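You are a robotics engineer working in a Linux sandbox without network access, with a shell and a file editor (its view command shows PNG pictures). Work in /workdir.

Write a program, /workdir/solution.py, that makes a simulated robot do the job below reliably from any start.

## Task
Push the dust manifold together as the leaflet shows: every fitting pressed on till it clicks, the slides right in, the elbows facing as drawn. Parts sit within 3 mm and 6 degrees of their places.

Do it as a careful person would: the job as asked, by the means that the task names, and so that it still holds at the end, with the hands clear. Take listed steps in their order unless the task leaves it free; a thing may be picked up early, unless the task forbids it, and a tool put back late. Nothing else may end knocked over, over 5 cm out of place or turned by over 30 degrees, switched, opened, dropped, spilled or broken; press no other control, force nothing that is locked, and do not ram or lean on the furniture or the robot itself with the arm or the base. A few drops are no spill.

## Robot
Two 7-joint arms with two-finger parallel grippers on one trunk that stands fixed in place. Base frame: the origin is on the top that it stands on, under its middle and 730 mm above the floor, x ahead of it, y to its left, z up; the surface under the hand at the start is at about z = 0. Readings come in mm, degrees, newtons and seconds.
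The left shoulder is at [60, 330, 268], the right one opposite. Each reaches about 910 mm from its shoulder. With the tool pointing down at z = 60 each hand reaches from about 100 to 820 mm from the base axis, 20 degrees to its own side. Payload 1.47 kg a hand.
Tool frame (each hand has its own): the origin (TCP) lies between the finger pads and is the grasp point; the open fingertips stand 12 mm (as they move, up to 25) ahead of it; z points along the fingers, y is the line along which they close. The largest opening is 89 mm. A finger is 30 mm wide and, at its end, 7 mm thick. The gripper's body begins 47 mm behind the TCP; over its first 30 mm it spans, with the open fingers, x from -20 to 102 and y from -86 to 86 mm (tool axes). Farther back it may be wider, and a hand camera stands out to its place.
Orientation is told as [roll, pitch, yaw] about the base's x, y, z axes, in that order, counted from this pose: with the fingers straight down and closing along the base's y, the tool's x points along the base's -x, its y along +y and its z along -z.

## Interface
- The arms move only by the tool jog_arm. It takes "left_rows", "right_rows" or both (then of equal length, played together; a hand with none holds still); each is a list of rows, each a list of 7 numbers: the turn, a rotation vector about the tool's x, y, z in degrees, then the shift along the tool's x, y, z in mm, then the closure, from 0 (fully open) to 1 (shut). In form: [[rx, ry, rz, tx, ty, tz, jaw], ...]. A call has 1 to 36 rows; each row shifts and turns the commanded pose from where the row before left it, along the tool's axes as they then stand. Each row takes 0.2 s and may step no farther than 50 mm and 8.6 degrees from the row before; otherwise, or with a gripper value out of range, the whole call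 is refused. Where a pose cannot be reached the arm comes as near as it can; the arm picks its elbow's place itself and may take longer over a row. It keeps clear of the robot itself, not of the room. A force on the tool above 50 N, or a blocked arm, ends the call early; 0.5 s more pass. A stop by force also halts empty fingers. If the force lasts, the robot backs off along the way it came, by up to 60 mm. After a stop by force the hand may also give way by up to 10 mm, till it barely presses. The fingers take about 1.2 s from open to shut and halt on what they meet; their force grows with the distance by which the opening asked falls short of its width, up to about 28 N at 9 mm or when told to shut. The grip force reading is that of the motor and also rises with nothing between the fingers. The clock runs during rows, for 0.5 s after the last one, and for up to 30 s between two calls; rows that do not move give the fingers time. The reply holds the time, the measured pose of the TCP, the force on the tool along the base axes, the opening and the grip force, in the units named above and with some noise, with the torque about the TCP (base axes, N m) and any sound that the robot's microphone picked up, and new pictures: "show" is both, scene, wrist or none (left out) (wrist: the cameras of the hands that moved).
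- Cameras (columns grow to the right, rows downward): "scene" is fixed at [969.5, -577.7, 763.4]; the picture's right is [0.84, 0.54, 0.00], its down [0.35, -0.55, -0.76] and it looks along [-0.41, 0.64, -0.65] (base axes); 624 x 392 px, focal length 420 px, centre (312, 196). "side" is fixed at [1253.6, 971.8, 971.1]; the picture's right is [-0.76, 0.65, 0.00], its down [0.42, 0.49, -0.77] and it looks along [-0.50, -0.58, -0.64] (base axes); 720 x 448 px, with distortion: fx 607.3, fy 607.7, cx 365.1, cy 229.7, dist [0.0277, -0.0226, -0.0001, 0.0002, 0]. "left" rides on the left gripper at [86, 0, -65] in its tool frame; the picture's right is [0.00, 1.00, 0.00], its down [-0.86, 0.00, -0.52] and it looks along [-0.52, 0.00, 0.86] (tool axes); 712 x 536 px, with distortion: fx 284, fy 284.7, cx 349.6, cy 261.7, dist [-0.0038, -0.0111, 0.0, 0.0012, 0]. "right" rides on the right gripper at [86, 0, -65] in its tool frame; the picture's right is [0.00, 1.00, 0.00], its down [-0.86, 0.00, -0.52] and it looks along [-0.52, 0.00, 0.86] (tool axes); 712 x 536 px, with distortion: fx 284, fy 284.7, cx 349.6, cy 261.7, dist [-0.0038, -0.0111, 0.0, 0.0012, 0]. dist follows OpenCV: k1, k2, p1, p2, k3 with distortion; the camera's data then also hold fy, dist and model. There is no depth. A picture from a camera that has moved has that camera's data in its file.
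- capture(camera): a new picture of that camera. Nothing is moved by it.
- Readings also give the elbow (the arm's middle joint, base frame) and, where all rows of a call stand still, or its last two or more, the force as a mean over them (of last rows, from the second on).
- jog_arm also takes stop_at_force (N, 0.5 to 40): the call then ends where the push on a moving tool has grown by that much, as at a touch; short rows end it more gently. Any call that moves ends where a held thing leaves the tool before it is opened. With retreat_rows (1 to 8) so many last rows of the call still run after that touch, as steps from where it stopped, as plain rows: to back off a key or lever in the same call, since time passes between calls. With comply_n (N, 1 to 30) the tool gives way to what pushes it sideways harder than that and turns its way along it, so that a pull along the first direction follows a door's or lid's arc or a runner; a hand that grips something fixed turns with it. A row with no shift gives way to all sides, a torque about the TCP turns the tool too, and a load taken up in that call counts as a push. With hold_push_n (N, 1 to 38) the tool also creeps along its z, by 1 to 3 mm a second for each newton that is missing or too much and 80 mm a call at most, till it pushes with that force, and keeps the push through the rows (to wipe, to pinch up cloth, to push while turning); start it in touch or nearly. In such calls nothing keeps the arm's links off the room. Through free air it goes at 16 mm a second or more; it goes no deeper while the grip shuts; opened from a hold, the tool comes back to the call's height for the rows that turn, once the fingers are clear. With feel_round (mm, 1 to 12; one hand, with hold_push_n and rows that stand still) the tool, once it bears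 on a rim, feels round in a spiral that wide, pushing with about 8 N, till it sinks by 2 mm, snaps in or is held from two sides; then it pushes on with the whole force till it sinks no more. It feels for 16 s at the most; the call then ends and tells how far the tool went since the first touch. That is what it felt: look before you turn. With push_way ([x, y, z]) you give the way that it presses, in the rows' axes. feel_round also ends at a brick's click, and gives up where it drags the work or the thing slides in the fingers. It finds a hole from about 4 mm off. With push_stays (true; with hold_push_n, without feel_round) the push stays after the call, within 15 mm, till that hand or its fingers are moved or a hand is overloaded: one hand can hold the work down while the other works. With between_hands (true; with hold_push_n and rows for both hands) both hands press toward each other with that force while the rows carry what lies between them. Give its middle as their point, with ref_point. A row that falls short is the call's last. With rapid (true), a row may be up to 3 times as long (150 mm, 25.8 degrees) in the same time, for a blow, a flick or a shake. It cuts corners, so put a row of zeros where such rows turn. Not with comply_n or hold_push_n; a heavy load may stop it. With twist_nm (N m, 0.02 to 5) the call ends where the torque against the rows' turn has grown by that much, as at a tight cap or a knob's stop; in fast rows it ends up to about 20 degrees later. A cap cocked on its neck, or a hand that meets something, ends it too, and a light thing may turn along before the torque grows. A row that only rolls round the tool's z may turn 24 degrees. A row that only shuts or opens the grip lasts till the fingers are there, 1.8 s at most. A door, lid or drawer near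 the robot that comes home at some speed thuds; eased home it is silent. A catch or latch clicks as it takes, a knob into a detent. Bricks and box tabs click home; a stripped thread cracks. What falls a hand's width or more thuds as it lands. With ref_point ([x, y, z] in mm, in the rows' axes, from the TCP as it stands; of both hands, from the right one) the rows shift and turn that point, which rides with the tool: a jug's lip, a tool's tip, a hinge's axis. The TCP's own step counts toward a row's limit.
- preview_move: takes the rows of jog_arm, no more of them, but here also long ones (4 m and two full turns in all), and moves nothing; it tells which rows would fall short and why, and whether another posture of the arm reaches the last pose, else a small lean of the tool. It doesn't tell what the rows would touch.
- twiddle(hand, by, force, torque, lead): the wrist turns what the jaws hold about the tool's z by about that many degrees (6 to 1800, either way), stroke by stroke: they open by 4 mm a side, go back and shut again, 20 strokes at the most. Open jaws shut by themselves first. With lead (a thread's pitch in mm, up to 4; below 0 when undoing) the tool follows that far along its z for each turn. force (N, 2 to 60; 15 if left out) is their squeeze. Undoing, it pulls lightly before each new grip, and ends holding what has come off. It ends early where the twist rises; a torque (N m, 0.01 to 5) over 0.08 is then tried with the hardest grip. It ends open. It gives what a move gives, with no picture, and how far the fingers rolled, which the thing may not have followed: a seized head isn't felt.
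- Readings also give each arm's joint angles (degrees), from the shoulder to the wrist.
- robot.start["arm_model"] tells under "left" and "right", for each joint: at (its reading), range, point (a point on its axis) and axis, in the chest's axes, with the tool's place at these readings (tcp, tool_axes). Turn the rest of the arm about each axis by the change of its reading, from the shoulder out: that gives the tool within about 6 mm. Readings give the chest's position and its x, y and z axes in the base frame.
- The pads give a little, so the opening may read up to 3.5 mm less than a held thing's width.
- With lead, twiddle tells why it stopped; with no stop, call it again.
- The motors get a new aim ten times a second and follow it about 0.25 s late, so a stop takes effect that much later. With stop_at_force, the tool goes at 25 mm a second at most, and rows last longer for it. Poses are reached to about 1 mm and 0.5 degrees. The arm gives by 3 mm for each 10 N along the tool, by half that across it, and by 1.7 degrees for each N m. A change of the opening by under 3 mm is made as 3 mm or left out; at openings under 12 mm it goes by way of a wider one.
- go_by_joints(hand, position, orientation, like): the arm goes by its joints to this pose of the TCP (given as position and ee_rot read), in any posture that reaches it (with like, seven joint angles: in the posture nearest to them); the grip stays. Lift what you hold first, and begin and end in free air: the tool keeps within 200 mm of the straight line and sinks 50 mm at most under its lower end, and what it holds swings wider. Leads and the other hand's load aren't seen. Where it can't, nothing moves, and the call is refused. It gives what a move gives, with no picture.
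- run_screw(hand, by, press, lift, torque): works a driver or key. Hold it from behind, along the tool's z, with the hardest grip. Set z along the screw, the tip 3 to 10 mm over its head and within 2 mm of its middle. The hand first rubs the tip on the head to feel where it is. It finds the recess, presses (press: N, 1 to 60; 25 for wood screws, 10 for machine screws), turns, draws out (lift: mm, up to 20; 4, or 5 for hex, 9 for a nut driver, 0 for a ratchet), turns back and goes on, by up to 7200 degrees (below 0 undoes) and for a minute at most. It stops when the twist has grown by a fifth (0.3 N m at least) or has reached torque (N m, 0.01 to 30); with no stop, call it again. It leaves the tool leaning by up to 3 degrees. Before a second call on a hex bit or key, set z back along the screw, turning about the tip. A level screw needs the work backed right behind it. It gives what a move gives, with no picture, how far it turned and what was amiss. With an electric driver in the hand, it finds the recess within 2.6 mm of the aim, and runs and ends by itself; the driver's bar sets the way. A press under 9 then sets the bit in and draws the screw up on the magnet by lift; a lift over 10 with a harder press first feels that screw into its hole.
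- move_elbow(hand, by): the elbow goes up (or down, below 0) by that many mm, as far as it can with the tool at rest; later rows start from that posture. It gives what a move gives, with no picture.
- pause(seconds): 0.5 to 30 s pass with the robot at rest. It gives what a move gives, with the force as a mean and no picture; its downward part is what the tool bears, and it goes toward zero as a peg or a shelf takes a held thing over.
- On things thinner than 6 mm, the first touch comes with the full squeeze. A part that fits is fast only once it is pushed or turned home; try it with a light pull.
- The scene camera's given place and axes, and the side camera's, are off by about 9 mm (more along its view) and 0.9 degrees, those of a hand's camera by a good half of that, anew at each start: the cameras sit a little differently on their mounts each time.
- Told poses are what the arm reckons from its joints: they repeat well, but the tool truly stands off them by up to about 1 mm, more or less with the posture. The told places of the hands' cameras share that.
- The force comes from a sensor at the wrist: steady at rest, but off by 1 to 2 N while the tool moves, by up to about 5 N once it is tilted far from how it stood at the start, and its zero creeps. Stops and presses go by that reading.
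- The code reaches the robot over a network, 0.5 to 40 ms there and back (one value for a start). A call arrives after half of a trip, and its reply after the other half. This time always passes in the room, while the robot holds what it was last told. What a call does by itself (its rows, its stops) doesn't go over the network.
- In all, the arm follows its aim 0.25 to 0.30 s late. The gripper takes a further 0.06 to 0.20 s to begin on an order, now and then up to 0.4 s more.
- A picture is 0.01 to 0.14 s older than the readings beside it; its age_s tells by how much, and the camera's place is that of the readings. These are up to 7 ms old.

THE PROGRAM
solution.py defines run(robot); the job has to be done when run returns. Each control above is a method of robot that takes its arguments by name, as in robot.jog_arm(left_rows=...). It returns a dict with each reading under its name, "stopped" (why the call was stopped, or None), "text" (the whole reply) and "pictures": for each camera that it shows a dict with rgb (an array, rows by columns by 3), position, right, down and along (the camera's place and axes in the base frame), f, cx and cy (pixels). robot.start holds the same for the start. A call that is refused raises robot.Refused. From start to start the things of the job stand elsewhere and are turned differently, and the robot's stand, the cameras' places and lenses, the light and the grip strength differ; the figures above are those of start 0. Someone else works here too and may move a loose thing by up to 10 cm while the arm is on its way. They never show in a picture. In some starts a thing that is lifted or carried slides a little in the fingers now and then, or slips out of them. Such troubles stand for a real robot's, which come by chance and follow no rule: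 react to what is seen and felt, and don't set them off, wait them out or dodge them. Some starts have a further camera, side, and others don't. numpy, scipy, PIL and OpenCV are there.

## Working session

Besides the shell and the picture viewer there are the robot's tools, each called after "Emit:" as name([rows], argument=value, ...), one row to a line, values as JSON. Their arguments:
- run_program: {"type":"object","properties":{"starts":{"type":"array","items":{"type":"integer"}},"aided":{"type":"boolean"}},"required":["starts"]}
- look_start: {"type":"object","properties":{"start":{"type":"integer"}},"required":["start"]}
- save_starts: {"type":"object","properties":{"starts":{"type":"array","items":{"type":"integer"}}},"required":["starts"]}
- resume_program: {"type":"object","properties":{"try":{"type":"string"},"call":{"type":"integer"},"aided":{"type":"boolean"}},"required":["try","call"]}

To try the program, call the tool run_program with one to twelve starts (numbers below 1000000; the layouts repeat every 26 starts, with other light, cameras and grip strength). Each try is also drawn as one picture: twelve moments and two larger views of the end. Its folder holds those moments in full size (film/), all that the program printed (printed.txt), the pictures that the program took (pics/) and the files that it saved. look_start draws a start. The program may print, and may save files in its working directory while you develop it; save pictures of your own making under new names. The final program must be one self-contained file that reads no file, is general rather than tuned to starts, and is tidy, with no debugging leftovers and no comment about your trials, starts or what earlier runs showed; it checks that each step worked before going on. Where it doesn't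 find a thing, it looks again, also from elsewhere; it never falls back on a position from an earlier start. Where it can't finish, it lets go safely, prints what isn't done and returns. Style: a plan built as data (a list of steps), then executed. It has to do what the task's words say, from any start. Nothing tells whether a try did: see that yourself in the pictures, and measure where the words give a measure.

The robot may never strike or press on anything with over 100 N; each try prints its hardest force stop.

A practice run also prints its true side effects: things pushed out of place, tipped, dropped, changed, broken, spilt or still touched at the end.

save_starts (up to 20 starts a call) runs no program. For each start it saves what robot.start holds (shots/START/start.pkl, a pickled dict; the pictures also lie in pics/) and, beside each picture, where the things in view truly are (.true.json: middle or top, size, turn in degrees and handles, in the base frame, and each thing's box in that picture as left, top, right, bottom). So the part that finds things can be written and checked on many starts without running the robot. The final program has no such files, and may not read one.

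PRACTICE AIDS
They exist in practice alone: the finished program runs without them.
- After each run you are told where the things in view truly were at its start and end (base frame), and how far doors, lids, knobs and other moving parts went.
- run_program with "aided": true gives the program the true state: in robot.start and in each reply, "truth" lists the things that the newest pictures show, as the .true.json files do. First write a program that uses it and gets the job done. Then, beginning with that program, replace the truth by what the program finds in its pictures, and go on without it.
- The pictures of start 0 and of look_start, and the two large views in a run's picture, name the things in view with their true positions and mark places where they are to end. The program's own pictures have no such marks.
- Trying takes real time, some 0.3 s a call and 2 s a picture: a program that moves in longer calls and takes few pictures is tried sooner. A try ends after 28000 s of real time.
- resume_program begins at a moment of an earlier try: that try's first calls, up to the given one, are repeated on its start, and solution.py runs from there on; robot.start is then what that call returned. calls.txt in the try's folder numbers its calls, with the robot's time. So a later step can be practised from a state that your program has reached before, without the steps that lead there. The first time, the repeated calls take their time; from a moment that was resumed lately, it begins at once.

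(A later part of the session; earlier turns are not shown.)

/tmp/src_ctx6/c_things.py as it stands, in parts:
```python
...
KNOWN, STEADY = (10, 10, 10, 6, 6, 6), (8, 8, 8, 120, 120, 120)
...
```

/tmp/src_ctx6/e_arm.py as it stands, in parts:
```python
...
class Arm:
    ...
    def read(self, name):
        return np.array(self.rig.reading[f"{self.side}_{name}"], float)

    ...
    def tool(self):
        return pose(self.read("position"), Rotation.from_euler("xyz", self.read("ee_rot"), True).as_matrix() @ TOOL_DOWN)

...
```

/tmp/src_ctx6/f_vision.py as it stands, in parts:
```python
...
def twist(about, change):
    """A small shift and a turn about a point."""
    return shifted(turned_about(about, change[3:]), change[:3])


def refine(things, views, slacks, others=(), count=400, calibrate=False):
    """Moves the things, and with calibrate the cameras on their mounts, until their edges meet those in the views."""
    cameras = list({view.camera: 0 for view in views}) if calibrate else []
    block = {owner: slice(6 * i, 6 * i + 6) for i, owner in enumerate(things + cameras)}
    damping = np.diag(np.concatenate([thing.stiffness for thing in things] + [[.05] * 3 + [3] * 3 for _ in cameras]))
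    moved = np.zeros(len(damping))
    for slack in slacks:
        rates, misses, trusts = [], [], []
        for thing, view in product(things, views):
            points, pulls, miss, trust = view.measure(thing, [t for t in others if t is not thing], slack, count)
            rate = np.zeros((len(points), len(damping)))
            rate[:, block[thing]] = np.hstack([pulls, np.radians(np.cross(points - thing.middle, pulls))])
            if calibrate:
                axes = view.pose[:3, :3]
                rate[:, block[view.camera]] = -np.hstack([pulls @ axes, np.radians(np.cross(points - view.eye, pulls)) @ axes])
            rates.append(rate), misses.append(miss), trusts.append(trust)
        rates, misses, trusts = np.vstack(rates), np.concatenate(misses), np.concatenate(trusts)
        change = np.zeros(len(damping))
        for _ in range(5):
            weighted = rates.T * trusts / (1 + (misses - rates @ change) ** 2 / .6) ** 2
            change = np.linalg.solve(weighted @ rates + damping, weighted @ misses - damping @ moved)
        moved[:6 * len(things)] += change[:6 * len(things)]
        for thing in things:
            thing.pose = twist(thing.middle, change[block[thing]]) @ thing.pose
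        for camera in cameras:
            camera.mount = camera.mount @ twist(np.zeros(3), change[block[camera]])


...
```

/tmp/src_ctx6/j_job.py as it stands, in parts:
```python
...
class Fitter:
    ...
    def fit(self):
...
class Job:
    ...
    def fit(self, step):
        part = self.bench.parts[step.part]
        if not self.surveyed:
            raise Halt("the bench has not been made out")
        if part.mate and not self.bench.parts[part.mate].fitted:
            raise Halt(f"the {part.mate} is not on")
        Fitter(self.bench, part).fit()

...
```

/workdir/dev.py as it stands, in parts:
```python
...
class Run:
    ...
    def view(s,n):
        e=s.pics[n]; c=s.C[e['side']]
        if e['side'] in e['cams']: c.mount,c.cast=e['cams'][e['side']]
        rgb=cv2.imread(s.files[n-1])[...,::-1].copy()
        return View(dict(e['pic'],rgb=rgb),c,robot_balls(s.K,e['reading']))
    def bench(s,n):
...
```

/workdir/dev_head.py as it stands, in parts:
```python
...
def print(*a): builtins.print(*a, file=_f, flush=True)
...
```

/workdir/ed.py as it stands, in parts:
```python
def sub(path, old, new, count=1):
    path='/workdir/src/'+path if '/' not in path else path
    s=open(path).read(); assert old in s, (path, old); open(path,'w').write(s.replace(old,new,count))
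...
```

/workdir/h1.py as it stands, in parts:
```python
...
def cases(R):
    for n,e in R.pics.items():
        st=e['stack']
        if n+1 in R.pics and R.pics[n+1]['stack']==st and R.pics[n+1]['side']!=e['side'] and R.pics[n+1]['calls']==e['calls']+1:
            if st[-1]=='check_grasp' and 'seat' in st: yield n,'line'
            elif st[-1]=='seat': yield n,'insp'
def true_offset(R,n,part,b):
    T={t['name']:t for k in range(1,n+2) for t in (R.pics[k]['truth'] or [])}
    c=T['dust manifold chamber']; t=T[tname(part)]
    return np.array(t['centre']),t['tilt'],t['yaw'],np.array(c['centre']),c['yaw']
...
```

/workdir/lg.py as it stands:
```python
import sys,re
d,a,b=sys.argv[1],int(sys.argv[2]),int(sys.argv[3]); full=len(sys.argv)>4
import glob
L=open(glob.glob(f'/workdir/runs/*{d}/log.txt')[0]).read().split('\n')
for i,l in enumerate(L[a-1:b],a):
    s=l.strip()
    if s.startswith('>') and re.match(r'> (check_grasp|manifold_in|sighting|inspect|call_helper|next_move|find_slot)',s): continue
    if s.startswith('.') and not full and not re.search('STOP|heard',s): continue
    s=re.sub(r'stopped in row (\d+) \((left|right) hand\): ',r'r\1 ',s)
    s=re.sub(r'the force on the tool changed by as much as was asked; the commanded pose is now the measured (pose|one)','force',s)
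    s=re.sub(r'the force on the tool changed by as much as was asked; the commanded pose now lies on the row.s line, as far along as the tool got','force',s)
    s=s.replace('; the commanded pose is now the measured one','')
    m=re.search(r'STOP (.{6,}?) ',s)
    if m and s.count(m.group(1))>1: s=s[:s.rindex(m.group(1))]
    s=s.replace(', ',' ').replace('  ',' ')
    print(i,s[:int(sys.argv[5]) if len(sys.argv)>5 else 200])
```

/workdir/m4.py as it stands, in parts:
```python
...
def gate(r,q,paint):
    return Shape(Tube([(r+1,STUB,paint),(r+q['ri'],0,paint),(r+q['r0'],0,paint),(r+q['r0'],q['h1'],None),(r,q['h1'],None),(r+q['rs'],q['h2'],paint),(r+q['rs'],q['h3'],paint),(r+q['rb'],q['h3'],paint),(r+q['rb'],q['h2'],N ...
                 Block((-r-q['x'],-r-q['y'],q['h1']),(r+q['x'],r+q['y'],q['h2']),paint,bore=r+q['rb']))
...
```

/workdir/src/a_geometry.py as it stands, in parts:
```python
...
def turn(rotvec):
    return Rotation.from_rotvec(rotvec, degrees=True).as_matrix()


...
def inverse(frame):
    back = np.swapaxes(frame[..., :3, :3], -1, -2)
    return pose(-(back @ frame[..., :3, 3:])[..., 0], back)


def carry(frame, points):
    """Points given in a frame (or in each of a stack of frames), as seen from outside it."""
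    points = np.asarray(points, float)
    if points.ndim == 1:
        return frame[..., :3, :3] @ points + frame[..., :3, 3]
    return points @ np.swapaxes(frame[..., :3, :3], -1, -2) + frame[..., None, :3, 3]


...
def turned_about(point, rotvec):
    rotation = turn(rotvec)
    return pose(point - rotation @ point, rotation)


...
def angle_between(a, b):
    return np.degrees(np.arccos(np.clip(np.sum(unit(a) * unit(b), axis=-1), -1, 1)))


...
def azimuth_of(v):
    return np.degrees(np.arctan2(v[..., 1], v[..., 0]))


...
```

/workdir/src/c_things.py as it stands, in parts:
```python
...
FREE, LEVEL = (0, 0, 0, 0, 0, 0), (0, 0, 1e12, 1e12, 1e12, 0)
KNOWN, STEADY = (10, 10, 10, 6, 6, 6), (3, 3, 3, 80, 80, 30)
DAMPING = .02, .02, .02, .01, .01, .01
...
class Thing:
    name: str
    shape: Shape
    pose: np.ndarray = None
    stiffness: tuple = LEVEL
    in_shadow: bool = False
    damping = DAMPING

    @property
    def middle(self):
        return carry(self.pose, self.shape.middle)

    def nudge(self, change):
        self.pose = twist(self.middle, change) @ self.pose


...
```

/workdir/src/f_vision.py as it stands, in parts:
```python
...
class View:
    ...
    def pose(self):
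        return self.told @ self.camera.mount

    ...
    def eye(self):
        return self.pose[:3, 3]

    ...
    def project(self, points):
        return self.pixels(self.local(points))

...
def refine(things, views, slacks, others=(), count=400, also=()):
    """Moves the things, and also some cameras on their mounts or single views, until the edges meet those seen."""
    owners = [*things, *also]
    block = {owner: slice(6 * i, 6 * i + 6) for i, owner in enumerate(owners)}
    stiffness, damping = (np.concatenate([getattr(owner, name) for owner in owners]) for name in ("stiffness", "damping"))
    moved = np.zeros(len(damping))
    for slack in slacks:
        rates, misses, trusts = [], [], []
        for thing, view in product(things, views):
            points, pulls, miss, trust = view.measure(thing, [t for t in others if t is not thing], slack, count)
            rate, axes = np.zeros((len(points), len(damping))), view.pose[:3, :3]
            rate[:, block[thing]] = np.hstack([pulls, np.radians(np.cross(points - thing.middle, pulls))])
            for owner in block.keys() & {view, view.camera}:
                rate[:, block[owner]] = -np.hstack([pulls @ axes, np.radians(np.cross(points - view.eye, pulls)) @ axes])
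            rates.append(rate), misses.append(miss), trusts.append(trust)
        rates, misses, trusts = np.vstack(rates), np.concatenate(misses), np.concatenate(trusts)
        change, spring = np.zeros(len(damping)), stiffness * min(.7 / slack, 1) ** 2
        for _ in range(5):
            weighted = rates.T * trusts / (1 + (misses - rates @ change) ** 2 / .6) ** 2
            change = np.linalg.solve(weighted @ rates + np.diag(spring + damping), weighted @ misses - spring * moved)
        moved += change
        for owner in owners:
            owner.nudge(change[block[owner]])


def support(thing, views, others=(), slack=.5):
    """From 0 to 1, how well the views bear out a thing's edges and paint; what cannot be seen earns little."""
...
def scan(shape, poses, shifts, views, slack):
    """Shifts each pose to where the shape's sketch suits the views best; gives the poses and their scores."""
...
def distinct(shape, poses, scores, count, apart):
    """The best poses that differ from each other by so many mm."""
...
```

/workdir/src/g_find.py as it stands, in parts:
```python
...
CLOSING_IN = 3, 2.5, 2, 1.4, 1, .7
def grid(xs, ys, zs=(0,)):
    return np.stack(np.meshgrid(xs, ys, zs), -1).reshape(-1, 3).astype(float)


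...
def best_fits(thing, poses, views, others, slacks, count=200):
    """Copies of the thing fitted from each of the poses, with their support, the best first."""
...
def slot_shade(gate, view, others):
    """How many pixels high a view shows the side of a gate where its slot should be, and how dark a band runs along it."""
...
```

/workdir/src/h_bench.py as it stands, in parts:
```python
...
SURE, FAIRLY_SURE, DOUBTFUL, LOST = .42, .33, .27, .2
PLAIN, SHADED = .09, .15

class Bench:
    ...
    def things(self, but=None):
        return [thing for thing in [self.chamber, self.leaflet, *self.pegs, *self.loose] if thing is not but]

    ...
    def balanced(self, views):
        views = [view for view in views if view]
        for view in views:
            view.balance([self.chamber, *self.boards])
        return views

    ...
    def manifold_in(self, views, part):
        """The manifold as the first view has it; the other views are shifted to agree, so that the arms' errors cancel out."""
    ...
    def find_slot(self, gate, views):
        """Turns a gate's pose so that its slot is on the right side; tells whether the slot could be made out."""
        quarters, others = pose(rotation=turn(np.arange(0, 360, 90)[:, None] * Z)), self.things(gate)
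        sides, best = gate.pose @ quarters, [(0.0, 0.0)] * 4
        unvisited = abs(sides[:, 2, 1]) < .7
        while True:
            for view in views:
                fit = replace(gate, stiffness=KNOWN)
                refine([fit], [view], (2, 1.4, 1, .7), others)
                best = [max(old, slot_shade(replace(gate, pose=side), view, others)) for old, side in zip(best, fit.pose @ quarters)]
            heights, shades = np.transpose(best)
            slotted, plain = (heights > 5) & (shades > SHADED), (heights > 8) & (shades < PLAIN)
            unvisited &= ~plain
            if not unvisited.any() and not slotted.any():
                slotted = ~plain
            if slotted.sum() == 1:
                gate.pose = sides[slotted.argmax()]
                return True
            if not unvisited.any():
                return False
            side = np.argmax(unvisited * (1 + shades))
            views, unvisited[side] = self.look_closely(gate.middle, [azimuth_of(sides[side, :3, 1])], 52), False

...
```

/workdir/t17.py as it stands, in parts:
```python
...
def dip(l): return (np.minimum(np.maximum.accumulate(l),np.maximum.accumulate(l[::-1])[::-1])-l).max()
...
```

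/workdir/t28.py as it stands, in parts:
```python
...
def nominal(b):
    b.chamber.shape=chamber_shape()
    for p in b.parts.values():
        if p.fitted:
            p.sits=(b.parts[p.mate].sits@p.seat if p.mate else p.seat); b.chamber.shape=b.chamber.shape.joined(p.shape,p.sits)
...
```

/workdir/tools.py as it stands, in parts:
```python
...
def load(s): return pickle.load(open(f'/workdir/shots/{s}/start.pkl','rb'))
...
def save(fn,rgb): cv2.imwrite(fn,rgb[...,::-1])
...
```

```bash
cd /workdir && export OMP_NUM_THREADS=1 OPENBLAS_NUM_THREADS=1; python - <<'P'
from ed import *
sub('c_things.py','''    in_shadow: bool = False
    damping = DAMPING
''','''    in_shadow: bool = False
    axes: np.ndarray = field(default_factory=lambda: np.eye(3))
    damping = DAMPING
''')
sub('c_things.py','''        self.pose = twist(self.middle, change) @ self.pose''','''        self.pose = twist(self.middle, (change.reshape(2, 3) @ self.axes.T).ravel()) @ self.pose''')
sub('c_things.py','''KNOWN, STEADY = (10, 10, 10, 6, 6, 6), (3, 3, 3, 80, 80, 30)''','''KNOWN, STEADY, PINCHED = (10, 10, 10, 6, 6, 6), (3, 3, 3, 80, 80, 30), (.7, 6, .7, 2, .2, 2)''')
sub('f_vision.py','''            rate, axes = np.zeros((len(points), len(damping))), view.pose[:3, :3]
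            rate[:, block[thing]] = np.hstack([pulls, np.radians(np.cross(points - thing.middle, pulls))])
            for owner in block.keys() & {view, view.camera}:
                rate[:, block[owner]] = -np.hstack([pulls @ axes, np.radians(np.cross(points - view.eye, pulls)) @ axes])
''','''            rate = np.zeros((len(points), len(damping)))
            for owner in block.keys() & {thing, view, view.camera}:
                pivot, axes = (thing.middle, thing.axes) if owner is thing else (view.eye, -view.pose[:3, :3])
                rate[:, block[owner]] = np.hstack([pulls @ axes, np.radians(np.cross(points - pivot, pulls)) @ axes])
''')
P
cat > h3.py <<'P'
# replay of check_grasp / inspect against truth
from dev import *
from t28 import nominal
from h1 import cases,true_offset
import sys
def slid(part,views,others):
    across=part.axes[:,1]; steps=np.arange(-15,16,2.5)
    poses=np.stack([turned_about(part.middle,a*across)@part.pose for a in range(-40,41,4)])
    poses,scores=scan(part.shape,poses,grid(steps,[0],steps)@part.axes.T,views,2.2)
    return best_fits(part,[part.pose,*poses[distinct(part.shape,poses,scores,4,3)]],views,others,CLOSING_IN)[0]
for d in sys.argv[1:]:
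    R=Run(d); last=None
    for n,kind in cases(R):
        b=R.bench(n); nominal(b); p=b.part
        if kind!='line' or last==(p.name,kind) and (p.kind!='slide' or n%4): continue
        last=(p.name,kind)
        tc,tt,ty,cc,cy=true_offset(R,n,p,b)
        if cc[2]<0: break
        V=b.balanced([R.view(n),R.view(n+1)]); t=time.time()
        try: m=b.manifold_in(V,p)
        except Halt as e: print(n,e); continue
        O=[m,b.leaflet]; arm=[a for a in b.rig.arms if a.side==R.pics[n]['holder']][0]
        f=replace(p,stiffness=PINCHED,axes=arm.tool[:3,:3],in_shadow=True)
        def err(f,m):
            rel=carry(inverse(m.pose),f.middle)-turn(-cy*Z)@(tc-cc*(X+Y))
            return '%s t%4.1f y%4.1f'%(rel.round(1),angle_between(f.pose[:3,2],Z)-tt,0 if p.is_round else (azimuth_of(f.pose[:3,0])-ty+45)%90-45)
        s1,a=slid(f,V[:1],O); e1=err(a,m)
        s3,c=slid(f,V,O); e3=err(c,m)
        j=replace(c); refine([m,j],V,(1.4,1,.7,.5),[m,j,b.leaflet],also=V[1:]); s2=support(j,V,O,.7)
        print(d[-3:],n,p.name.ljust(12),'one %.2f'%s1,e1.ljust(30),'two %.2f'%s3,e3.ljust(30),'joint %.2f'%s2,err(j,m).ljust(30),'%.1f'%(time.time()-t),flush=True)
P
python h3.py 019_start105 016_start104 > /tmp/a1 & python h3.py 019_start112 019_start113 > /tmp/a2; wait; cat /tmp/a1 /tmp/a2
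```

```text
105 32 cap          one 0.50 [0.1 0.1 0. ] t-1.5 y 0.0      two 0.52 [ 0.1 -0.1  0.4] t-1.7 y 0.0   joint 0.52 [-0.1 -0.   0.3] t-1.5 y 0.0   0.4
105 40 blue gate    one 0.53 [-0.9 -0.6 -0.6] t-0.8 y-0.2   two 0.48 [-0.9 -0.4 -0.3] t 0.1 y-0.3   joint 0.49 [-1.1 -0.5 -0.8] t-0.1 y-0.4   0.5
105 49 yellow gate  one 0.55 [-0.6 -0.2 -0.1] t-1.4 y-0.1   two 0.52 [-0.5 -0.1 -0. ] t-1.2 y-0.1   joint 0.53 [-0.7 -0.2 -0.3] t-0.9 y 0.1   0.5
105 61 red gate     one 0.31 [10.4  0.4 -4.9] t 3.4 y-0.2   two 0.49 [-0.3  0.6  0.6] t-1.7 y-0.2   joint 0.50 [ 0.3  0.9 -0.1] t-2.3 y-0.1   0.5
105 71 blue slide   one 0.36 [ 1.7 14.9 14.6] t28.5 y-0.1   two 0.30 [ 1.7 -0.1 -1.9] t 1.4 y-0.5   joint 0.28 [ 1.4 -0.7 -1.8] t 1.2 y-0.7   0.4
105 94 yellow slide one 0.41 [0.7 0.6 1.6] t-2.6 y 0.0      two 0.55 [-0.5  0.5 -0.4] t-0.9 y 0.1   joint 0.57 [-0.6  0.5 -0.4] t-0.8 y 0.1   0.4
105 96 yellow slide one 0.38 [ 1.2 14.7 -8.7] t26.9 y 2.3   two 0.54 [-0.3 -0.3 -0.7] t-1.4 y 0.3   joint 0.57 [-0.2 -0.2 -0.6] t-1.3 y 0.0   0.4
105 106 red slide    one 0.51 [-0.6  1.6 -0.1] t 0.7 y 0.0   two 0.49 [-0.5  1.4  0.1] t 0.6 y 0.3   joint 0.49 [-0.8  1.1  0. ] t 0.8 y 0.5   0.5
105 108 red slide    one 0.50 [-1.6  0.4 -0.9] t-3.3 y 1.2   two 0.41 [-1.8  0.5 -1.2] t-3.1 y 1.6   joint 0.41 [-1.9  0.3 -1. ] t-2.8 y 1.7   0.5
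105 112 red slide    one 0.48 [-1.3 -0.8 -0.7] t-3.5 y 1.5   two 0.40 [-1.5 -0.4 -1.4] t-3.2 y 1.8   joint 0.40 [-1.7 -0.4 -1.4] t-3.3 y 2.1   0.5
105 116 red slide    one 0.49 [-1.  -0.2 -0.5] t-2.5 y 1.0   two 0.41 [-1.1 -0.1 -1. ] t-1.6 y 1.1   joint 0.42 [-1.3 -0.3 -0.9] t-1.4 y 1.2   0.5
105 120 red slide    one 0.49 [-1.7  0.3 -0.8] t-2.6 y 1.3   two 0.41 [-1.9  0.2 -1.1] t-2.8 y 1.6   joint 0.43 [-2.  -0.3 -0.7] t-2.8 y 1.8   0.5
105 124 red slide    one 0.48 [-1.4 -0.4 -0.3] t-3.4 y 2.0   two 0.39 [-1.2  2.4 -1.7] t-3.8 y 1.9   joint 0.41 [-1.2  2.6 -2. ] t-3.4 y 1.8   0.5
105 141 small riser  one 0.54 [-0.6 -0.1 -1.8] t-0.6 y 0.0   two 0.57 [-0.3 -0.2 -0. ] t-0.6 y 0.0   joint 0.58 [-0.4 -0.3 -0.3] t-0.5 y 0.0   0.5
105 151 medium riser one 0.59 [-0.5 -0.9 -0.9] t-0.8 y 0.0   two 0.58 [-0.9 -0.6  0.2] t-0.5 y 0.0   joint 0.59 [-0.7 -0.9 -0.2] t-0.4 y 0.0   0.6
105 161 large riser  one 0.58 [ 0.3 -1.  -1. ] t 0.3 y 0.0   two 0.54 [ 0.  -0.9  0.1] t 0.2 y 0.0   joint 0.54 [-0.1 -1.  -0.2] t 0.3 y 0.0   0.6
105 172 small elbow  one 0.54 [ 0.7 -0.1  1. ] t-1.2 y 1.3   two 0.54 [ 0.7 -0.6  0.2] t-1.4 y 1.2   joint 0.54 [ 0.7 -0.7  0.1] t-1.0 y 1.1   1.7
105 180 medium elbow one 0.63 [ 0.2  0.2 -0.8] t 0.3 y-0.9   two 0.59 [-0.1  0.2 -0.5] t 1.1 y-0.9   joint 0.59 [-0.2  0.1 -0.5] t 0.7 y-1.2   0.6
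105 191 large elbow  one 0.53 [-0.1 -0.5 -0.4] t 0.3 y-0.0   two 0.55 [-0.4 -0.4 -1. ] t 0.4 y 0.0   joint 0.59 [-0.3  0.1 -0.9] t 0.3 y 0.3   0.6
104 26 adaptor      one 0.51 [-0.1  1.1 -1.6] t 0.5 y 0.0   two 0.50 [-0.2  0.6 -0.9] t 0.4 y 0.0   joint 0.50 [-0.1  0.5 -0.9] t 0.0 y 0.0   0.4
104 34 cap          one 0.51 [-1.  -1.  -0.6] t-1.1 y 0.0   two 0.52 [-0.4 -0.2 -1.3] t-1.8 y 0.0   joint 0.53 [-0.4 -0.2 -1.3] t-1.7 y 0.0   0.4
104 43 blue gate    one 0.48 [-0.9  0.5 -1.9] t-0.7 y 0.3   two 0.50 [-0.4  0.6 -0.2] t-0.6 y 0.3   joint 0.50 [-0.4  0.5 -0.4] t-0.6 y 0.1   0.4
104 51 yellow gate  one 0.61 [-1.5  0.9  0.4] t-0.9 y 0.2   two 0.63 [-0.   0.8  0.3] t 0.0 y 0.3   joint 0.65 [-0.4  0.6  0.3] t-0.4 y 0.4   0.4
104 59 red gate     one 0.39 [-0.3  2.  -0.3] t 0.0 y-1.3   two 0.36 [-0.2  1.7  0.1] t-0.2 y-1.2   joint 0.46 [0.3 0.8 0.2] t 0.4 y-1.5      0.4
104 67 blue slide   one 0.33 [-0.3 -0.8 -0.2] t-0.3 y 0.2   two 0.44 [-0.3 -0.6 -0.3] t-0.6 y 0.2   joint 0.43 [-0.4 -0.5 -0.2] t-0.5 y 0.2   0.3
104 75 yellow slide one 0.49 [-0.2  1.7 -0.6] t 0.1 y 0.3   two 0.62 [-0.3 -0.1  0. ] t 0.5 y 0.4   joint 0.63 [-0.4 -0.3 -0.3] t 0.5 y 0.4   1.2
104 85 red slide    one 0.68 [-0.1 -0.7 -0.7] t 0.3 y 0.0   two 0.63 [-0.2 -0.5 -0.8] t 0.3 y-0.0   joint 0.64 [-0.3 -0.7 -1. ] t 0.3 y-0.0   0.5
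104 93 small riser  one 0.44 [-0.7  0.1 -0.7] t-0.9 y 0.0   two 0.55 [-0.3  0.2  0.1] t-0.5 y 0.0   joint 0.55 [-0.5  0.3 -0. ] t-0.4 y 0.0   0.5
104 106 medium riser one 0.57 [-0.2  0.3 -0.3] t 0.5 y 0.0   two 0.55 [-0.   0.2 -0.5] t 0.5 y 0.0   joint 0.56 [ 0.   0.2 -0.3] t 0.5 y 0.0   0.5
104 114 large riser  one 0.63 [-0.2  0.  -0.5] t 0.4 y 0.0   two 0.63 [-0.  -0.2 -1. ] t 0.3 y 0.0   joint 0.64 [ 0.1 -0.2 -1. ] t 0.3 y 0.0   0.5
104 125 small elbow  one 0.57 [ 0.5  1.4 -0.5] t-0.3 y-0.7   two 0.51 [ 0.8  1.3 -0.1] t-0.2 y-0.8   joint 0.52 [ 0.6  0.7 -0.2] t-0.2 y-0.8   0.5
104 141 medium elbow one 0.57 [-0.5  0.3 -0.4] t 0.6 y-0.3   two 0.55 [-0.6 -0.2 -0.4] t 0.7 y-0.3   joint 0.55 [-0.6  0.  -0.5] t 0.2 y-0.2   0.5
104 149 large elbow  one 0.55 [-1.1 -0.8  0.7] t 0.5 y-0.6   two 0.54 [-0.5 -0.9  0. ] t 0.5 y-0.2   joint 0.57 [-0.8 -0.8  0.2] t 0.5 y-0.2   0.5
112 26 adaptor      one 0.50 [-0.9  0.5 -0.7] t 0.4 y 0.0   two 0.55 [-0.9  0.4 -0.3] t 0.6 y 0.0   joint 0.56 [-0.8  0.6 -0.5] t 0.4 y 0.0   0.4
112 34 cap          one 0.54 [ 0.1 -0.2 -0.8] t 0.0 y 0.0   two 0.57 [ 0.1 -0.1 -0.9] t-0.7 y 0.0   joint 0.57 [ 0.  -0.1 -1. ] t-0.8 y 0.0   0.4
112 45 blue gate    one 0.50 [-1.3 -0.2 -1.7] t-1.5 y-0.4   two 0.52 [-0.3 -0.2  0.3] t-1.2 y-0.3   joint 0.54 [-0.3  0.1  0.2] t-1.1 y-0.2   0.4
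112 53 yellow gate  one 0.63 [0.5 0.6 0.1] t-0.4 y-0.5      two 0.57 [0.5 0.7 0.1] t-0.5 y-0.4      joint 0.57 [ 0.4  0.7 -0. ] t-0.0 y-0.3   0.5
112 65 red gate     one 0.55 [ 0.5 -0.3 -0.4] t-0.3 y-0.2   two 0.56 [-0.2 -0.4 -0.9] t-0.6 y-0.2   joint 0.57 [-0.4 -0.3 -1.2] t-0.7 y-0.2   0.5
112 78 blue slide   one 0.64 [ 0.5 -0.  -0.9] t-0.0 y 0.5   two 0.59 [ 0.4  0.3 -0.3] t-0.8 y 0.2   joint 0.59 [ 0.6  0.3 -0.3] t-0.5 y-0.1   0.5
112 86 yellow slide one 0.65 [ 0.7  0.1 -1.1] t-0.0 y-0.0   two 0.57 [ 0.7  0.3 -0.8] t 0.2 y-0.2   joint 0.60 [ 0.5  0.1 -1.1] t-0.0 y 0.0   0.5
113 41 adaptor      one 0.54 [-0.   0.7 -0.4] t-0.0 y 0.0   two 0.55 [-0.1  0.5 -0.5] t-0.3 y 0.0   joint 0.56 [-0.3  0.3 -0.5] t-0.1 y 0.0   0.4
113 49 cap          one 0.49 [ 0.4  0.6 -1. ] t 0.3 y 0.0   two 0.54 [ 0.6  0.2 -1.1] t-0.3 y 0.0   joint 0.54 [ 0.4 -0.2 -1. ] t-0.4 y 0.0   0.4
113 61 blue gate    one 0.57 [ 0.2  0.2 -0. ] t-1.0 y-0.0   two 0.56 [-0.   0.2 -0.1] t-0.9 y 0.0   joint 0.56 [-0.2  0.2 -0.2] t-0.9 y-0.0   0.4
113 72 yellow gate  one 0.55 [0.3 0.8 0.1] t 0.7 y-0.2      two 0.59 [0.5 0.5 0.2] t 0.8 y 0.2      joint 0.62 [0.2 0.1 0.1] t 0.6 y 0.3      0.5
113 82 red gate     one 0.63 [ 0.4  0.  -0.4] t 0.2 y-0.1   two 0.57 [ 0.4  0.1 -0.4] t 0.2 y-0.1   joint 0.56 [ 0.2  0.3 -0.5] t 0.1 y 0.0   0.5
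113 95 blue slide   one 0.36 [ 0.5 -0.3  6.7] t-19.2 y-0.8  two 0.39 [ 1.1 -0.4  4.9] t-19.0 y-0.9  joint 0.40 [ 1.2 -0.5  4.7] t-19.0 y-0.8  0.4
113 104 blue slide   one 0.63 [-0.  -0.4 -0.3] t-0.1 y 0.0   two 0.65 [-0.  -0.2 -0.1] t-0.2 y-0.0   joint 0.65 [ 0.  -0.2 -0.3] t-0.1 y-0.0   0.4
113 108 blue slide   one 0.61 [-1.2 -1.1 -0.1] t-0.4 y 0.2   two 0.64 [-1.2 -1.1 -0.1] t-0.3 y 0.1   joint 0.64 [-1.1 -1.1 -0.5] t-0.2 y 0.1   0.4
113 112 blue slide   one 0.62 [ 0.  -0.3 -0.6] t-0.3 y-0.7   two 0.64 [ 0.  -0.3 -0.7] t-0.2 y-0.7   joint 0.64 [ 0.1 -0.4 -0.8] t-0.1 y-0.7   0.4
113 116 blue slide   one 0.62 [-0.2 -0.1 -0.6] t-0.4 y 0.2   two 0.63 [-0.2 -0.1 -0.6] t-0.2 y 0.2   joint 0.63 [-0.2 -0.2 -0.9] t-0.1 y 0.1   0.4
113 120 blue slide   one 0.61 [-0.6 -0.5 -0.3] t-0.7 y-0.5   two 0.62 [-0.6 -0.4 -0.3] t-0.7 y-0.5   joint 0.63 [-0.5 -0.5 -0.6] t-0.7 y-0.6   0.4
113 159 yellow slide one 0.60 [ 0.4 -0.6 -0.6] t-1.3 y 0.5   two 0.62 [ 0.3 -0.4 -0.5] t-0.3 y 0.4   joint 0.63 [ 0.2 -0.2 -0.5] t-0.1 y 0.5   0.4
113 167 red slide    one 0.57 [ 0.   0.4 -0.5] t-0.2 y-0.2   two 0.55 [ 0.   0.8 -0.9] t-0.5 y-0.1   joint 0.55 [-0.   0.7 -1. ] t-0.5 y-0.0   0.4
113 178 small riser  one 0.41 [ 0.1  0.7 -0.1] t 0.8 y 0.0   two 0.59 [0.1 0.1 0. ] t 0.2 y 0.0      joint 0.61 [-0.1 -0.2  0.1] t 0.5 y 0.0   0.4
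113 186 medium riser one 0.60 [ 0.3  2.1 -0.5] t 1.1 y 0.0   two 0.56 [ 0.4  1.3 -0.6] t 1.1 y 0.0   joint 0.58 [ 0.3  1.3 -0.5] t 0.9 y 0.0   0.5
113 199 large riser  one 0.51 [ 0.4  1.3 -0.8] t 0.2 y 0.0   two 0.58 [ 0.6  1.  -0.6] t 0.2 y 0.0   joint 0.60 [ 0.4  0.8 -0.5] t 0.3 y 0.0   0.5
113 223 medium elbow one 0.57 [-0.1 -0.3  0.5] t-0.5 y 0.2   two 0.56 [-0.4  0.5 -0.3] t-0.4 y 0.3   joint 0.56 [-0.4  0.4 -0.3] t-0.3 y 0.2   1.5
```

```bash
cd /workdir && cat t17.py t29.py; python lg.py 019_start113 1 2000 | grep -n -i "slot" | head
```

```text
from dev import *
import sys
def dip(l): return (np.minimum(np.maximum.accumulate(l),np.maximum.accumulate(l[::-1])[::-1])-l).max()
rows=[]
for d in sorted(glob.glob('runs/01[3-9]_*')+glob.glob('runs/02*'))[int(sys.argv[1])::2]:
    try: R=Run(d.split('/')[1])
    except Exception as e: continue
    if not R.steps: continue
    first=list(R.steps)[0]; T={}
    for e in R.pics.values():
        if e['calls']>R.steps[first]['calls']: break
        for t in e['truth'] or []: T.setdefault(t['name'],t)
    try: b=R.bench(first)
    except Exception as e: print(d,e); continue
    for c in('blue','yellow','red'):
        g=b.parts[c+' gate']; t=T.get(c+' blast gate')
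        if g.pose is None or not t or t['tilt']>25 or np.linalg.norm(g.middle-t['centre'])>5: continue
        sides=[g.pose@pose(rotation=turn(90*q*Z)) for q in range(4)]
        k=np.argmin([abs((azimuth_of(s[:3,0])-t['yaw']+180)%360-180) for s in sides])
        for n,e in R.pics.items():
            if e['side']=='scene' or e['poses'][g.name] is not None and np.linalg.norm(e['poses'][g.name][:3,3]-g.pose[:3,3])>4: continue
            if e['poses'][g.name] is None and e['calls']>R.steps[first]['calls']: continue
            if np.linalg.norm(np.array(e['pic']['position'])-g.middle)>380: continue
            v=R.view(n); v.camera.mount=R.steps[first]['cams'][e['side']][0]
            if not v.sees(g.middle[None],b.things(g))[0]: continue
            f=replace(g,stiffness=KNOWN); refine([f],[v],(2,1.4,1,.7),b.things(g))
            if support(f,[v],b.things(g),.7)<.3: continue
            for q in range(4):
                P=f.pose@pose(rotation=turn(90*q*Z)); r=g.radius
                ang=angle_between(v.eye-carry(P,(0,-r-8,22)),-P[:3,1])
                if ang>78: continue
                face=carry(P,grid(np.r_[np.linspace(-.8,.8,9)*r,-r-5.2,r+5.2],[-r-8],np.linspace(16.5,26.7,18)))
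                px=v.project(face).reshape(11,18,2).astype(np.float32); seen=v.sees(face,b.things(g)).reshape(11,18).all(1)
                if seen[:9].sum()<4: continue
                al,up=unit(px[8,9]-px[0,9]),px[4,-1]-px[4,0]; h=abs(al[0]*up[1]-al[1]*up[0])
                L=2*np.log(cv2.remap(v.image,px,None,cv2.INTER_LINEAR).max(2)+.02)
                mid=np.median(L[:9][seen[:9]],0); mar=L[9:].mean(0)
                rows.append((d[-8:],n,c,q==k,ang,h,dip(mid),dip(mid-mar) if seen[9:].all() else np.nan))
pickle.dump(rows,open('o%s.pkl'%sys.argv[1],'wb'))
from dev import *
from PIL import Image
R=Run('019_start113'); ns=[n for n,e in R.pics.items() if e['part']=='blue gate' and e['stack'][-1] in('confirm','find_slot')]; print(ns)
b=R.bench(ns[-1]); g=b.parts['blue gate']; out=[]
q=min([g.pose@pose(rotation=turn(90*k*Z)) for k in range(4)],key=lambda s:abs((azimuth_of(s[:3,0])-180+180)%360-180)); g.pose=q
for n in ns:
    v=R.view(n); f=replace(g,stiffness=KNOWN); refine([f],[v],(2,1.4,1,.7),b.things(g))
    print(n,[np.round(slot_shade(replace(g,pose=f.pose@pose(rotation=turn(90*k*Z))),v,b.things(g)),2).tolist() for k in range(4)],(f.middle-g.middle).round(1))
    im=overlay([],v,g.middle,45,400,gamma=.6); c0=v.project(g.middle); k=400/(90*v.scale_at(g.middle))
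    for u in (v.project(carry(f.pose,[(x,-g.radius-8,z) for x in(-g.radius-2,g.radius+2) for z in SLOT]))-c0)*k+200: cv2.circle(im,tuple(np.round(u).astype(int).tolist()),1,(0,255,0),-1)
    out.append(im)
out=(out+[out[0]*0]*6)[:6]
Image.fromarray(np.vstack([np.hstack(out[:3]),np.hstack(out[3:6])])).save('v/a.png')
78:336 < find_slot 5.00 7.00 8.01 13.01 12.02 9.01 11.01 8.00 True err [0.8 1.5 0.1] tilt 1.1/0 yaw -90.2/-180.0
97:420 < find_slot 5.13 6.00 8.00 11.05 8.37 True err [0.3 1.7 1. ] tilt 0.9/0 yaw -143.8/-144.0
114:495 < find_slot 8.00 8.25 True err [0.5 1.2 0.9] tilt 0.9/0 yaw 46.1/46.0
121:513 < find_slot 8.00 8.29 True err [0.5 1.4 1.1] tilt 0.6/0 yaw 46.1/46.0
195:857 !! HALT slide_in the blue slide does not go into its slot 0.44 0.55 0.38 0.56 0.45 0.56 0.42 0.56
```

```bash
cd /workdir && export OMP_NUM_THREADS=1 OPENBLAS_NUM_THREADS=1; python - <<'P'
s=open('t17.py').read()
s=s.replace("f=replace(g,stiffness=KNOWN); refine([f],[v],(2,1.4,1,.7),b.things(g))","f=replace(g,stiffness=(1,1,1,10,10,10)); refine([f],[v],CLOSING_IN+(.5,),b.things(g),count=700)")
s=s.replace("if support(f,[v],b.things(g),.7)<.3: continue","su=support(f,[v],b.things(g),.7)")
s=s.replace("dip(mid-mar) if seen[9:].all() else np.nan))","dip(mid-L[9:][seen[9:]].mean(0)) if seen[9:].any() else np.nan,su,patch))")
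s=s.replace("                L=2*","                patch=cv2.remap(v.picture['rgb'],v.project(carry(P,grid(np.linspace(-r-11,r+11,60),[-r-8],np.linspace(32,11,30)))).reshape(60,30,2).transpose(1,0,2).astype(np.float32),None,cv2.INTER_LINEAR)\n                L=2*")
open('t17.py','w').write(s)
P
python t17.py 0 & python t17.py 1; wait; python - <<'P'
import pickle,numpy as np,cv2
from PIL import Image
rows=pickle.load(open('o0.pkl','rb'))+pickle.load(open('o1.pkl','rb'))
rows=[r for r in rows if r[5]>4.5 and not np.isnan(r[7])]
for lo,hi in((4.5,6),(6,7),(7,8),(8,10),(10,40)):
    for slot in(True,False):
        x=np.array([min(r[6],r[7]) for r in rows if r[3]==slot and lo<=r[5]<hi and r[8]>.3])
        print(lo,hi,slot,len(x),np.percentile(x,[0,5,25,50,75,95,100]).round(2))
bad=[r for r in rows if r[5]>6 and (min(r[6],r[7])<.17 if r[3] else min(r[6],r[7])>.08)]
for r in bad: print(r[:4],np.round(r[4:9],2))
ims=[cv2.resize(r[9],(240,120),interpolation=cv2.INTER_CUBIC) for r in bad]; ims+=[ims[0]*0]*(-len(ims)%5)
Image.fromarray(np.vstack([np.hstack(ims[i:i+5]) for i in range(0,len(ims),5)])).save('v/a.png')
P
```

```text
4.5 6 True 46 [0.   0.   0.04 0.13 0.15 0.21 0.81]
4.5 6 False 118 [0.   0.   0.   0.   0.   0.01 0.02]
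6 7 True 20 [0.06 0.07 0.11 0.15 0.22 0.41 0.44]
6 7 False 45 [0.   0.   0.   0.   0.   0.01 0.01]
7 8 True 31 [0.08 0.14 0.23 0.29 0.42 0.6  0.62]
7 8 False 126 [0.   0.   0.   0.   0.   0.01 0.06]
8 10 True 40 [0.17 0.21 0.35 0.44 0.51 0.61 0.72]
8 10 False 188 [0.   0.   0.   0.   0.   0.01 0.03]
10 40 True 47 [0.33 0.43 0.52 0.7  0.76 1.04 1.95]
10 40 False 221 [0.   0.   0.   0.   0.   0.02 0.05]
('start104', 93, 'yellow', np.True_) [3.695e+01 1.320e+01 0.000e+00 0.000e+00 3.000e-02]
('start104', 30, 'red', np.True_) [5.844e+01 8.690e+00 0.000e+00 0.000e+00 5.000e-02]
('start119', 64, 'red', np.True_) [67.74  7.66  0.16  0.12  0.54]
('start113', 120, 'red', np.True_) [64.28  7.52  0.16  0.15  0.55]
('start113', 126, 'red', np.True_) [64.45  7.49  0.08  0.14  0.55]
('start113', 131, 'red', np.True_) [64.57  7.49  0.15  0.19  0.57]
('start113', 228, 'red', np.True_) [64.27  6.53  0.14  0.13  0.57]
('start113', 230, 'red', np.True_) [64.39  6.58  0.11  0.13  0.6 ]
('start113', 421, 'red', np.True_) [64.4   6.58  0.11  0.14  0.57]
('start113', 423, 'red', np.True_) [64.33  6.65  0.11  0.14  0.58]
('start113', 425, 'red', np.True_) [64.41  6.58  0.13  0.16  0.58]
('start113', 427, 'red', np.True_) [64.4   6.61  0.16  0.21  0.57]
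('start113', 429, 'red', np.True_) [64.35  6.6   0.11  0.16  0.58]
('start113', 431, 'red', np.True_) [64.4   6.63  0.14  0.18  0.58]
('start113', 433, 'red', np.True_) [64.4   6.57  0.12  0.16  0.58]
('start105', 28, 'yellow', np.True_) [7.525e+01 6.210e+00 6.000e-02 1.600e-01 5.600e-01]
('start105', 56, 'red', np.True_) [6.418e+01 9.030e+00 0.000e+00 0.000e+00 1.000e-02]
('start113', 28, 'red', np.True_) [7.007e+01 6.080e+00 7.000e-02 1.400e-01 6.000e-01]
```

View /workdir/v/a.png

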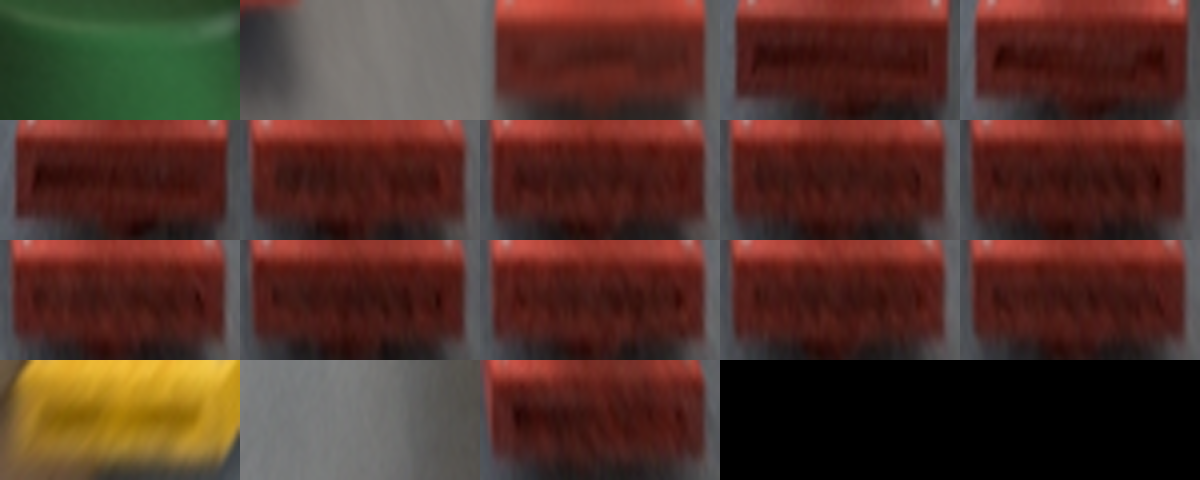

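```bash
cd /workdir && export OMP_NUM_THREADS=1 OPENBLAS_NUM_THREADS=1; python - <<'P'
from ed import *
sub('c_things.py','''KNOWN, STEADY, PINCHED = (10, 10, 10, 6, 6, 6), (3, 3, 3, 80, 80, 30), (.7, 6, .7, 2, .2, 2)''','''KNOWN, NEAR, STEADY = (10, 10, 10, 6, 6, 6), (1, 1, 1, 10, 10, 10), (3, 3, 3, 80, 80, 30)
PINCHED = .7, 6, .7, 2, .2, 2''')
sub('h_bench.py','''                fit = replace(gate, stiffness=KNOWN)
                refine([fit], [view], (2, 1.4, 1, .7), others)
                best = [max(old, slot_shade(replace(gate, pose=side), view, others)) for old, side in zip(best, fit.pose @ quarters)]
''','''                sureness, fit = best_fits(replace(gate, stiffness=NEAR), [gate.pose], [view], others, CLOSING_IN, 700)[0]
                if sureness > FAIRLY_SURE:
                    best = list(map(max, best, [slot_shade(replace(gate, pose=side), view, others) for side in fit.pose @ quarters]))
''')
sub('h_bench.py',"PLAIN, SHADED = .09, .15","PLAIN, SHADED = .07, .12")
sub('h_bench.py',"(heights > 8) & (shades < PLAIN)","(heights > 8.5) & (shades < PLAIN)")
P
sed -i 's/f=replace(g,stiffness=KNOWN); refine(\[f\],\[v\],(2,1.4,1,.7),b.things(g))/su,f=best_fits(replace(g,stiffness=NEAR),[g.pose],[v],b.things(g),CLOSING_IN,700)[0]; print(round(su,2),end=" ")/' t29.py; python t29.py; python lg.py 019_start107 1 3000 | grep -n "no clear way" | head -20;  python lg.py 019_start112 1 3000 | grep -n "no clear way" | head; python lg.py 019_start113 1 3000 | grep -n "no clear way" | head -20
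```

```text
[53, 54, 55, 56, 57, 58]
0.53 53 [[0.0, 0.0], [4.81, 0.0], [0.0, 0.0], [0.0, 0.0]] [ 0.3  0.3 -0.5]
0.57 54 [[0.0, 0.0], [0.0, 0.0], [7.44, 0.0], [0.0, 0.0]] [-0.3 -0.1 -0.2]
0.53 55 [[0.0, 0.0], [0.0, 0.0], [7.69, 0.01], [3.23, 0.06]] [-0.2 -0.1 -0.6]
0.48 56 [[0.0, 0.0], [0.0, 0.0], [0.0, 0.0], [13.05, 0.01]] [-0.5 -1.6  0.1]
0.4 57 [[0.0, 0.0], [0.0, 0.0], [8.71, 0.01], [11.58, 0.02]] [-1.4 -0.1 -0. ]
0.48 58 [[8.39, 0.36], [0.0, 0.0], [0.0, 0.0], [11.46, 0.02]] [-0.7 -1.6  1.2]
27:90 !! HALT seat the right arm finds no clear way
30:93 !! HALT set_down the right arm finds no clear way
190:871 !! HALT set_down the right arm finds no clear way
192:873 !! HALT set_down the right arm finds no clear way
392:1777 !! HALT pick_up the right arm finds no clear way
398:1794 !! HALT pick_up the right arm finds no clear way
172:735 !! HALT pick_up the right arm finds no clear way
178:750 !! HALT pick_up the right arm finds no clear way
184:765 !! HALT pick_up the right arm finds no clear way
209:846 !! HALT pick_up the right arm finds no clear way
211:848 !! HALT fit the right arm finds no clear way 0.40 0.07 0.19 0.13 0.25 0.30 0.62 0.51
419:1527 !! HALT pick_up the left arm finds no clear way
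425:1542 !! HALT pick_up the left arm finds no clear way
485:1733 !! HALT pick_up the left arm finds no clear way
491:1742 !! HALT pick_up the left arm finds no clear way
509:1810 !! HALT set_down the left arm finds no clear way
26:102 !! HALT pick_up the left arm finds no clear way
117:501 !! HALT pick_up the left arm finds no clear way
329:1570 !! HALT seat the left arm finds no clear way
```

```bash
cd /workdir && python lg.py 019_start107 66 100 f 170; echo; python lg.py 019_start112 722 752 f 170; echo; python lg.py 019_start113 88 104 f 170;  python lg.py 019_start113 492 503 f 170; python lg.py 019_start113 1556 1572 f 170
```

```text
66 > confirm adaptor
67 . #47 120s go_ r [407.3 -394.3 136.6] F [0.0 -0.4 0.4] w 88.7 dq 1
68 . #48 PIC 22 right
69 < confirm 0.48 True err [-0.6 -0.5 -0.2] tilt 100.1/100 yaw -77.4/-62.0 cpu 8
71 < next_move 4.0 r36/40 r36/60
72 > pick_up
73 . #49 147s jog r [407.4 -394.2 136.7] F [0.0 -0.3 0.4] w 46.7
74 . #50 154s go_ r [400.3 -400.5 92.8] F [-0.2 -0.4 0.8] w 46.7 dq 2
76 . #51 PIC 23 right
77 < sighting 0.61 [-0.1 0.4 0.2] [0.1 0.1 0. ]
78 . #52 156s jog r [389.1 -406.2 77.8] F [0.2 0.1 0.5] w 46.7 stop=6
79 . #53 159s jog r [376.3 -410.7 62.8] F [0.1 -0.1 0.8] w 46.7 stop=6
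80 . #54 160s jog r [368.4 -414.7 51.1] F [0.0 0.3 0.4] w 46.7 stop=6
81 . #55 162s jog r [362.4 -417.3 42.9] F [0.0 0.1 0.5] w 46.7 stop=6
82 . #56 164s jog r [362.3 -417.6 43.1] F [-0.1 0.0 1.0] w 37.1
83 . #57 166s jog r [361.7 -417.8 112.6] F [0.1 0.3 -0.1] w 36.8
85 . #58 PIC 24 right
86 < check_grasp 0.57 [-0.1 0.2 0.3] [-0.1 0.1 0. ] err [-1.  0.  0.2] tilt 100.2/99 yaw -156.2/-61.0
87 > seat
88 . #59 169s go_ l [532.4 387.6 425.5] F [0.3 -0.2 0.0] w 88.7 dq 7
89 . #60 171s go_ l [397.4 -5.2 425.9] F [0.0 -0.2 -0.3] w 88.7 dq 14
90 !! HALT seat the right arm finds no clear way
91 > let_go
92 > set_down
93 !! HALT set_down the right arm finds no clear way
94 > set_down
95 . #61 181s go_ r [361.3 -358.8 112.7] F [0.0 0.4 0.0] w 36.8 dq 4
97 . #62 PIC 25 right
98 < check_grasp 0.58 [-0.1 -0.  0.5] [-0.  0.2 -0. ] err [-0.8 0.5 1.1] tilt 100.3/99 yaw -125.6/-31.0
99 . #63 187s jog r [361.0 -359.2 49.9] F [-0.2 -0.1 0.3] w 36.8 stop=5
100 . #64 189s jog r [361.2 -358.9 44.1] F [-0.2 0.4 0.7] w 36.5 stop=3 STOP r9 force 

722 > confirm yellow slide
723 . #495 861s go_ l [284.3 367.6 163.8] F [-1.8 0.4 0.2] w 24.8 dq 3
724 . #496 PIC 101 left
725 . #497 864s go_ l [578.4 361.4 142.4] F [1.5 0.2 0.6] w 24.8 dq 1
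726 . #498 866s go_ l [321.2 287.9 139.4] F [-1.5 -0.4 -0.7] w 24.8 dq 3
727 . #499 PIC 102 left
728 . #500 873s go_ l [326.3 270.8 121.7] F [-2.4 -0.4 -1.4] w 24.8 dq 4
729 . #501 PIC 103 left
730 < confirm 0.07 0.15 0.46 0.45 0.45 0.50 0.61 True err [-1.3 0.9 0.8] tilt 0.7/0 yaw -131.3/-132.0
732 < next_move 2.6 r14/16 r14/14
733 > pick_up
734 . #502 877s go_ l [472.3 93.0 424.3] F [-0.2 0.0 0.4] w 24.8 dq 7
735 !! HALT pick_up the right arm finds no clear way
736 > let_go
737 > confirm yellow slide
738 . #503 880s go_ r [297.8 -742.0 425.4] F [0.1 -1.0 -0.3] w 24.8 dq 34
739 . #504 883s go_ l [314.4 376.1 100.2] F [-2.6 0.2 -0.2] w 24.8 dq 3
740 . #505 PIC 104 left
741 . #506 887s go_ l [583.7 330.6 186.0] F [1.1 1.2 0.6] w 24.8 dq 9
742 . #507 889s go_ l [276.4 296.2 126.1] F [-0.4 -0.5 -0.6] w 24.8 dq 4
743 . #508 PIC 105 left
744 < confirm 0.58 0.60 0.57 True err [-0.3 0.3 0.1] tilt 1.7/0 yaw -131.1/-132.0
746 < next_move 3.6 r14/16 r14/14
747 > pick_up
748 . #509 892s go_ l [618.7 -6.4 367.8] F [0.0 1.5 1.1] w 24.8 dq 2
749 . #510 895s go_ l [471.9 93.0 425.5] F [-0.2 0.2 0.4] w 24.8 dq 13
750 !! HALT pick_up the right arm finds no clear way
751 > let_go
752 > confirm yellow slide

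88 . #66 PIC 26 right
89 . #67 160s go_ r [58.9 -147.6 120.5] F [-0.3 0.2 -0.4] w 88.7 dq 5
90 . #68 PIC 27 right
91 < confirm 0.24 0.17 0.25 0.25 0.08 0.14 0.17 0.42 True err [-0.9 0.6 0.8] tilt 99.7/100 yaw 100.2/-118.0 cpu 7
93 < next_move 5.8 l36/10 l36/90
94 > pick_up
95 . #69 167s go_ r [127.7 -68.7 308.9] F [-1.1 0.2 2.1] w 88.7 dq 4
96 . #70 169s go_ r [521.2 -114.8 400.2] F [-1.7 -1.7 0.0] w 88.7 dq 2
97 . #71 170s go_ r [632.3 -544.3 498.7] F [-0.7 -0.8 -1.4] w 88.7 dq 1
98 . #72 172s go_ r [382.4 -818.8 474.3] F [-0.2 0.6 -0.7] w 88.7 dq 2
99 . #73 174s go_ r [182.3 -789.6 426.3] F [-0.8 0.0 0.5] w 88.7 dq 29
100 . #74 176s jog l [282.7 552.4 390.9] F [-0.2 0.2 0.0] w 46.4
101 . #75 178s go_ r [183.4 -789.7 426.1] F [-0.6 -0.1 0.3] w 88.7 dq 29
102 !! HALT pick_up the left arm finds no clear way
103 > let_go
104 > confirm adaptor
492 . #344 PIC 77 right
493 < confirm 0.57 0.65 True err [0.5 1.2 0.9] tilt 0.9/0 yaw -43.9/46.0
495 < find_slot 8.00 8.25 True err [0.5 1.2 0.9] tilt 0.9/0 yaw 46.1/46.0
497 < next_move 1.0 l56/16 l56/15
498 > pick_up
499 . #345 684s go_ r [332.2 -172.9 390.8] F [-0.8 -0.8 0.5] w 46.0 dq 0
500 . #346 685s jog l [393.3 522.5 392.9] F [0.1 0.0 -0.2] w 67.3
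501 !! HALT pick_up the left arm finds no clear way
502 > let_go
503 > confirm red gate
1556 . #1095 PIC 192 left
1557 < sighting 0.65 [-0.1 0.2 -0.2] [-0. -0. 0.]
1558 . #1096 1849s jog l [791.5 327.6 80.3] F [0.1 0.0 -0.6] w 50.4 stop=6
1559 . #1097 1851s jog l [797.2 317.3 62.5] F [0.2 -0.1 -0.8] w 50.4 stop=6
1560 . #1098 1853s jog l [801.0 310.3 50.6] F [0.2 0.1 -0.5] w 50.4 stop=6
1561 . #1099 1855s jog l [804.7 305.6 41.7] F [0.3 0.0 -0.8] w 50.4 stop=6
1562 . #1100 1856s jog l [804.2 305.9 41.3] F [0.1 -0.2 -0.6] w 38.4
1563 . #1101 1859s jog l [804.8 306.1 111.0] F [0.0 -0.2 -1.3] w 38.4
1565 . #1102 PIC 193 left
1566 < check_grasp 0.51 0.54 [-0.  0.2 -0.5] [ 0.1 -0.1 0. ] err [ 0.6 -0.7 -0.3] tilt 93.0/93 yaw -58.4/34.0
1567 > seat
1568 . #1103 1862s go_ r [450.0 -381.3 418.0] F [-0.4 -0.9 0.2] w 43.1 dq 0
1569 . #1104 1864s go_ r [395.5 6.4 424.8] F [-1.0 -1.0 0.0] w 43.1 dq 5
1570 !! HALT seat the left arm finds no clear way
1571 > let_go
1572 > set_down
```

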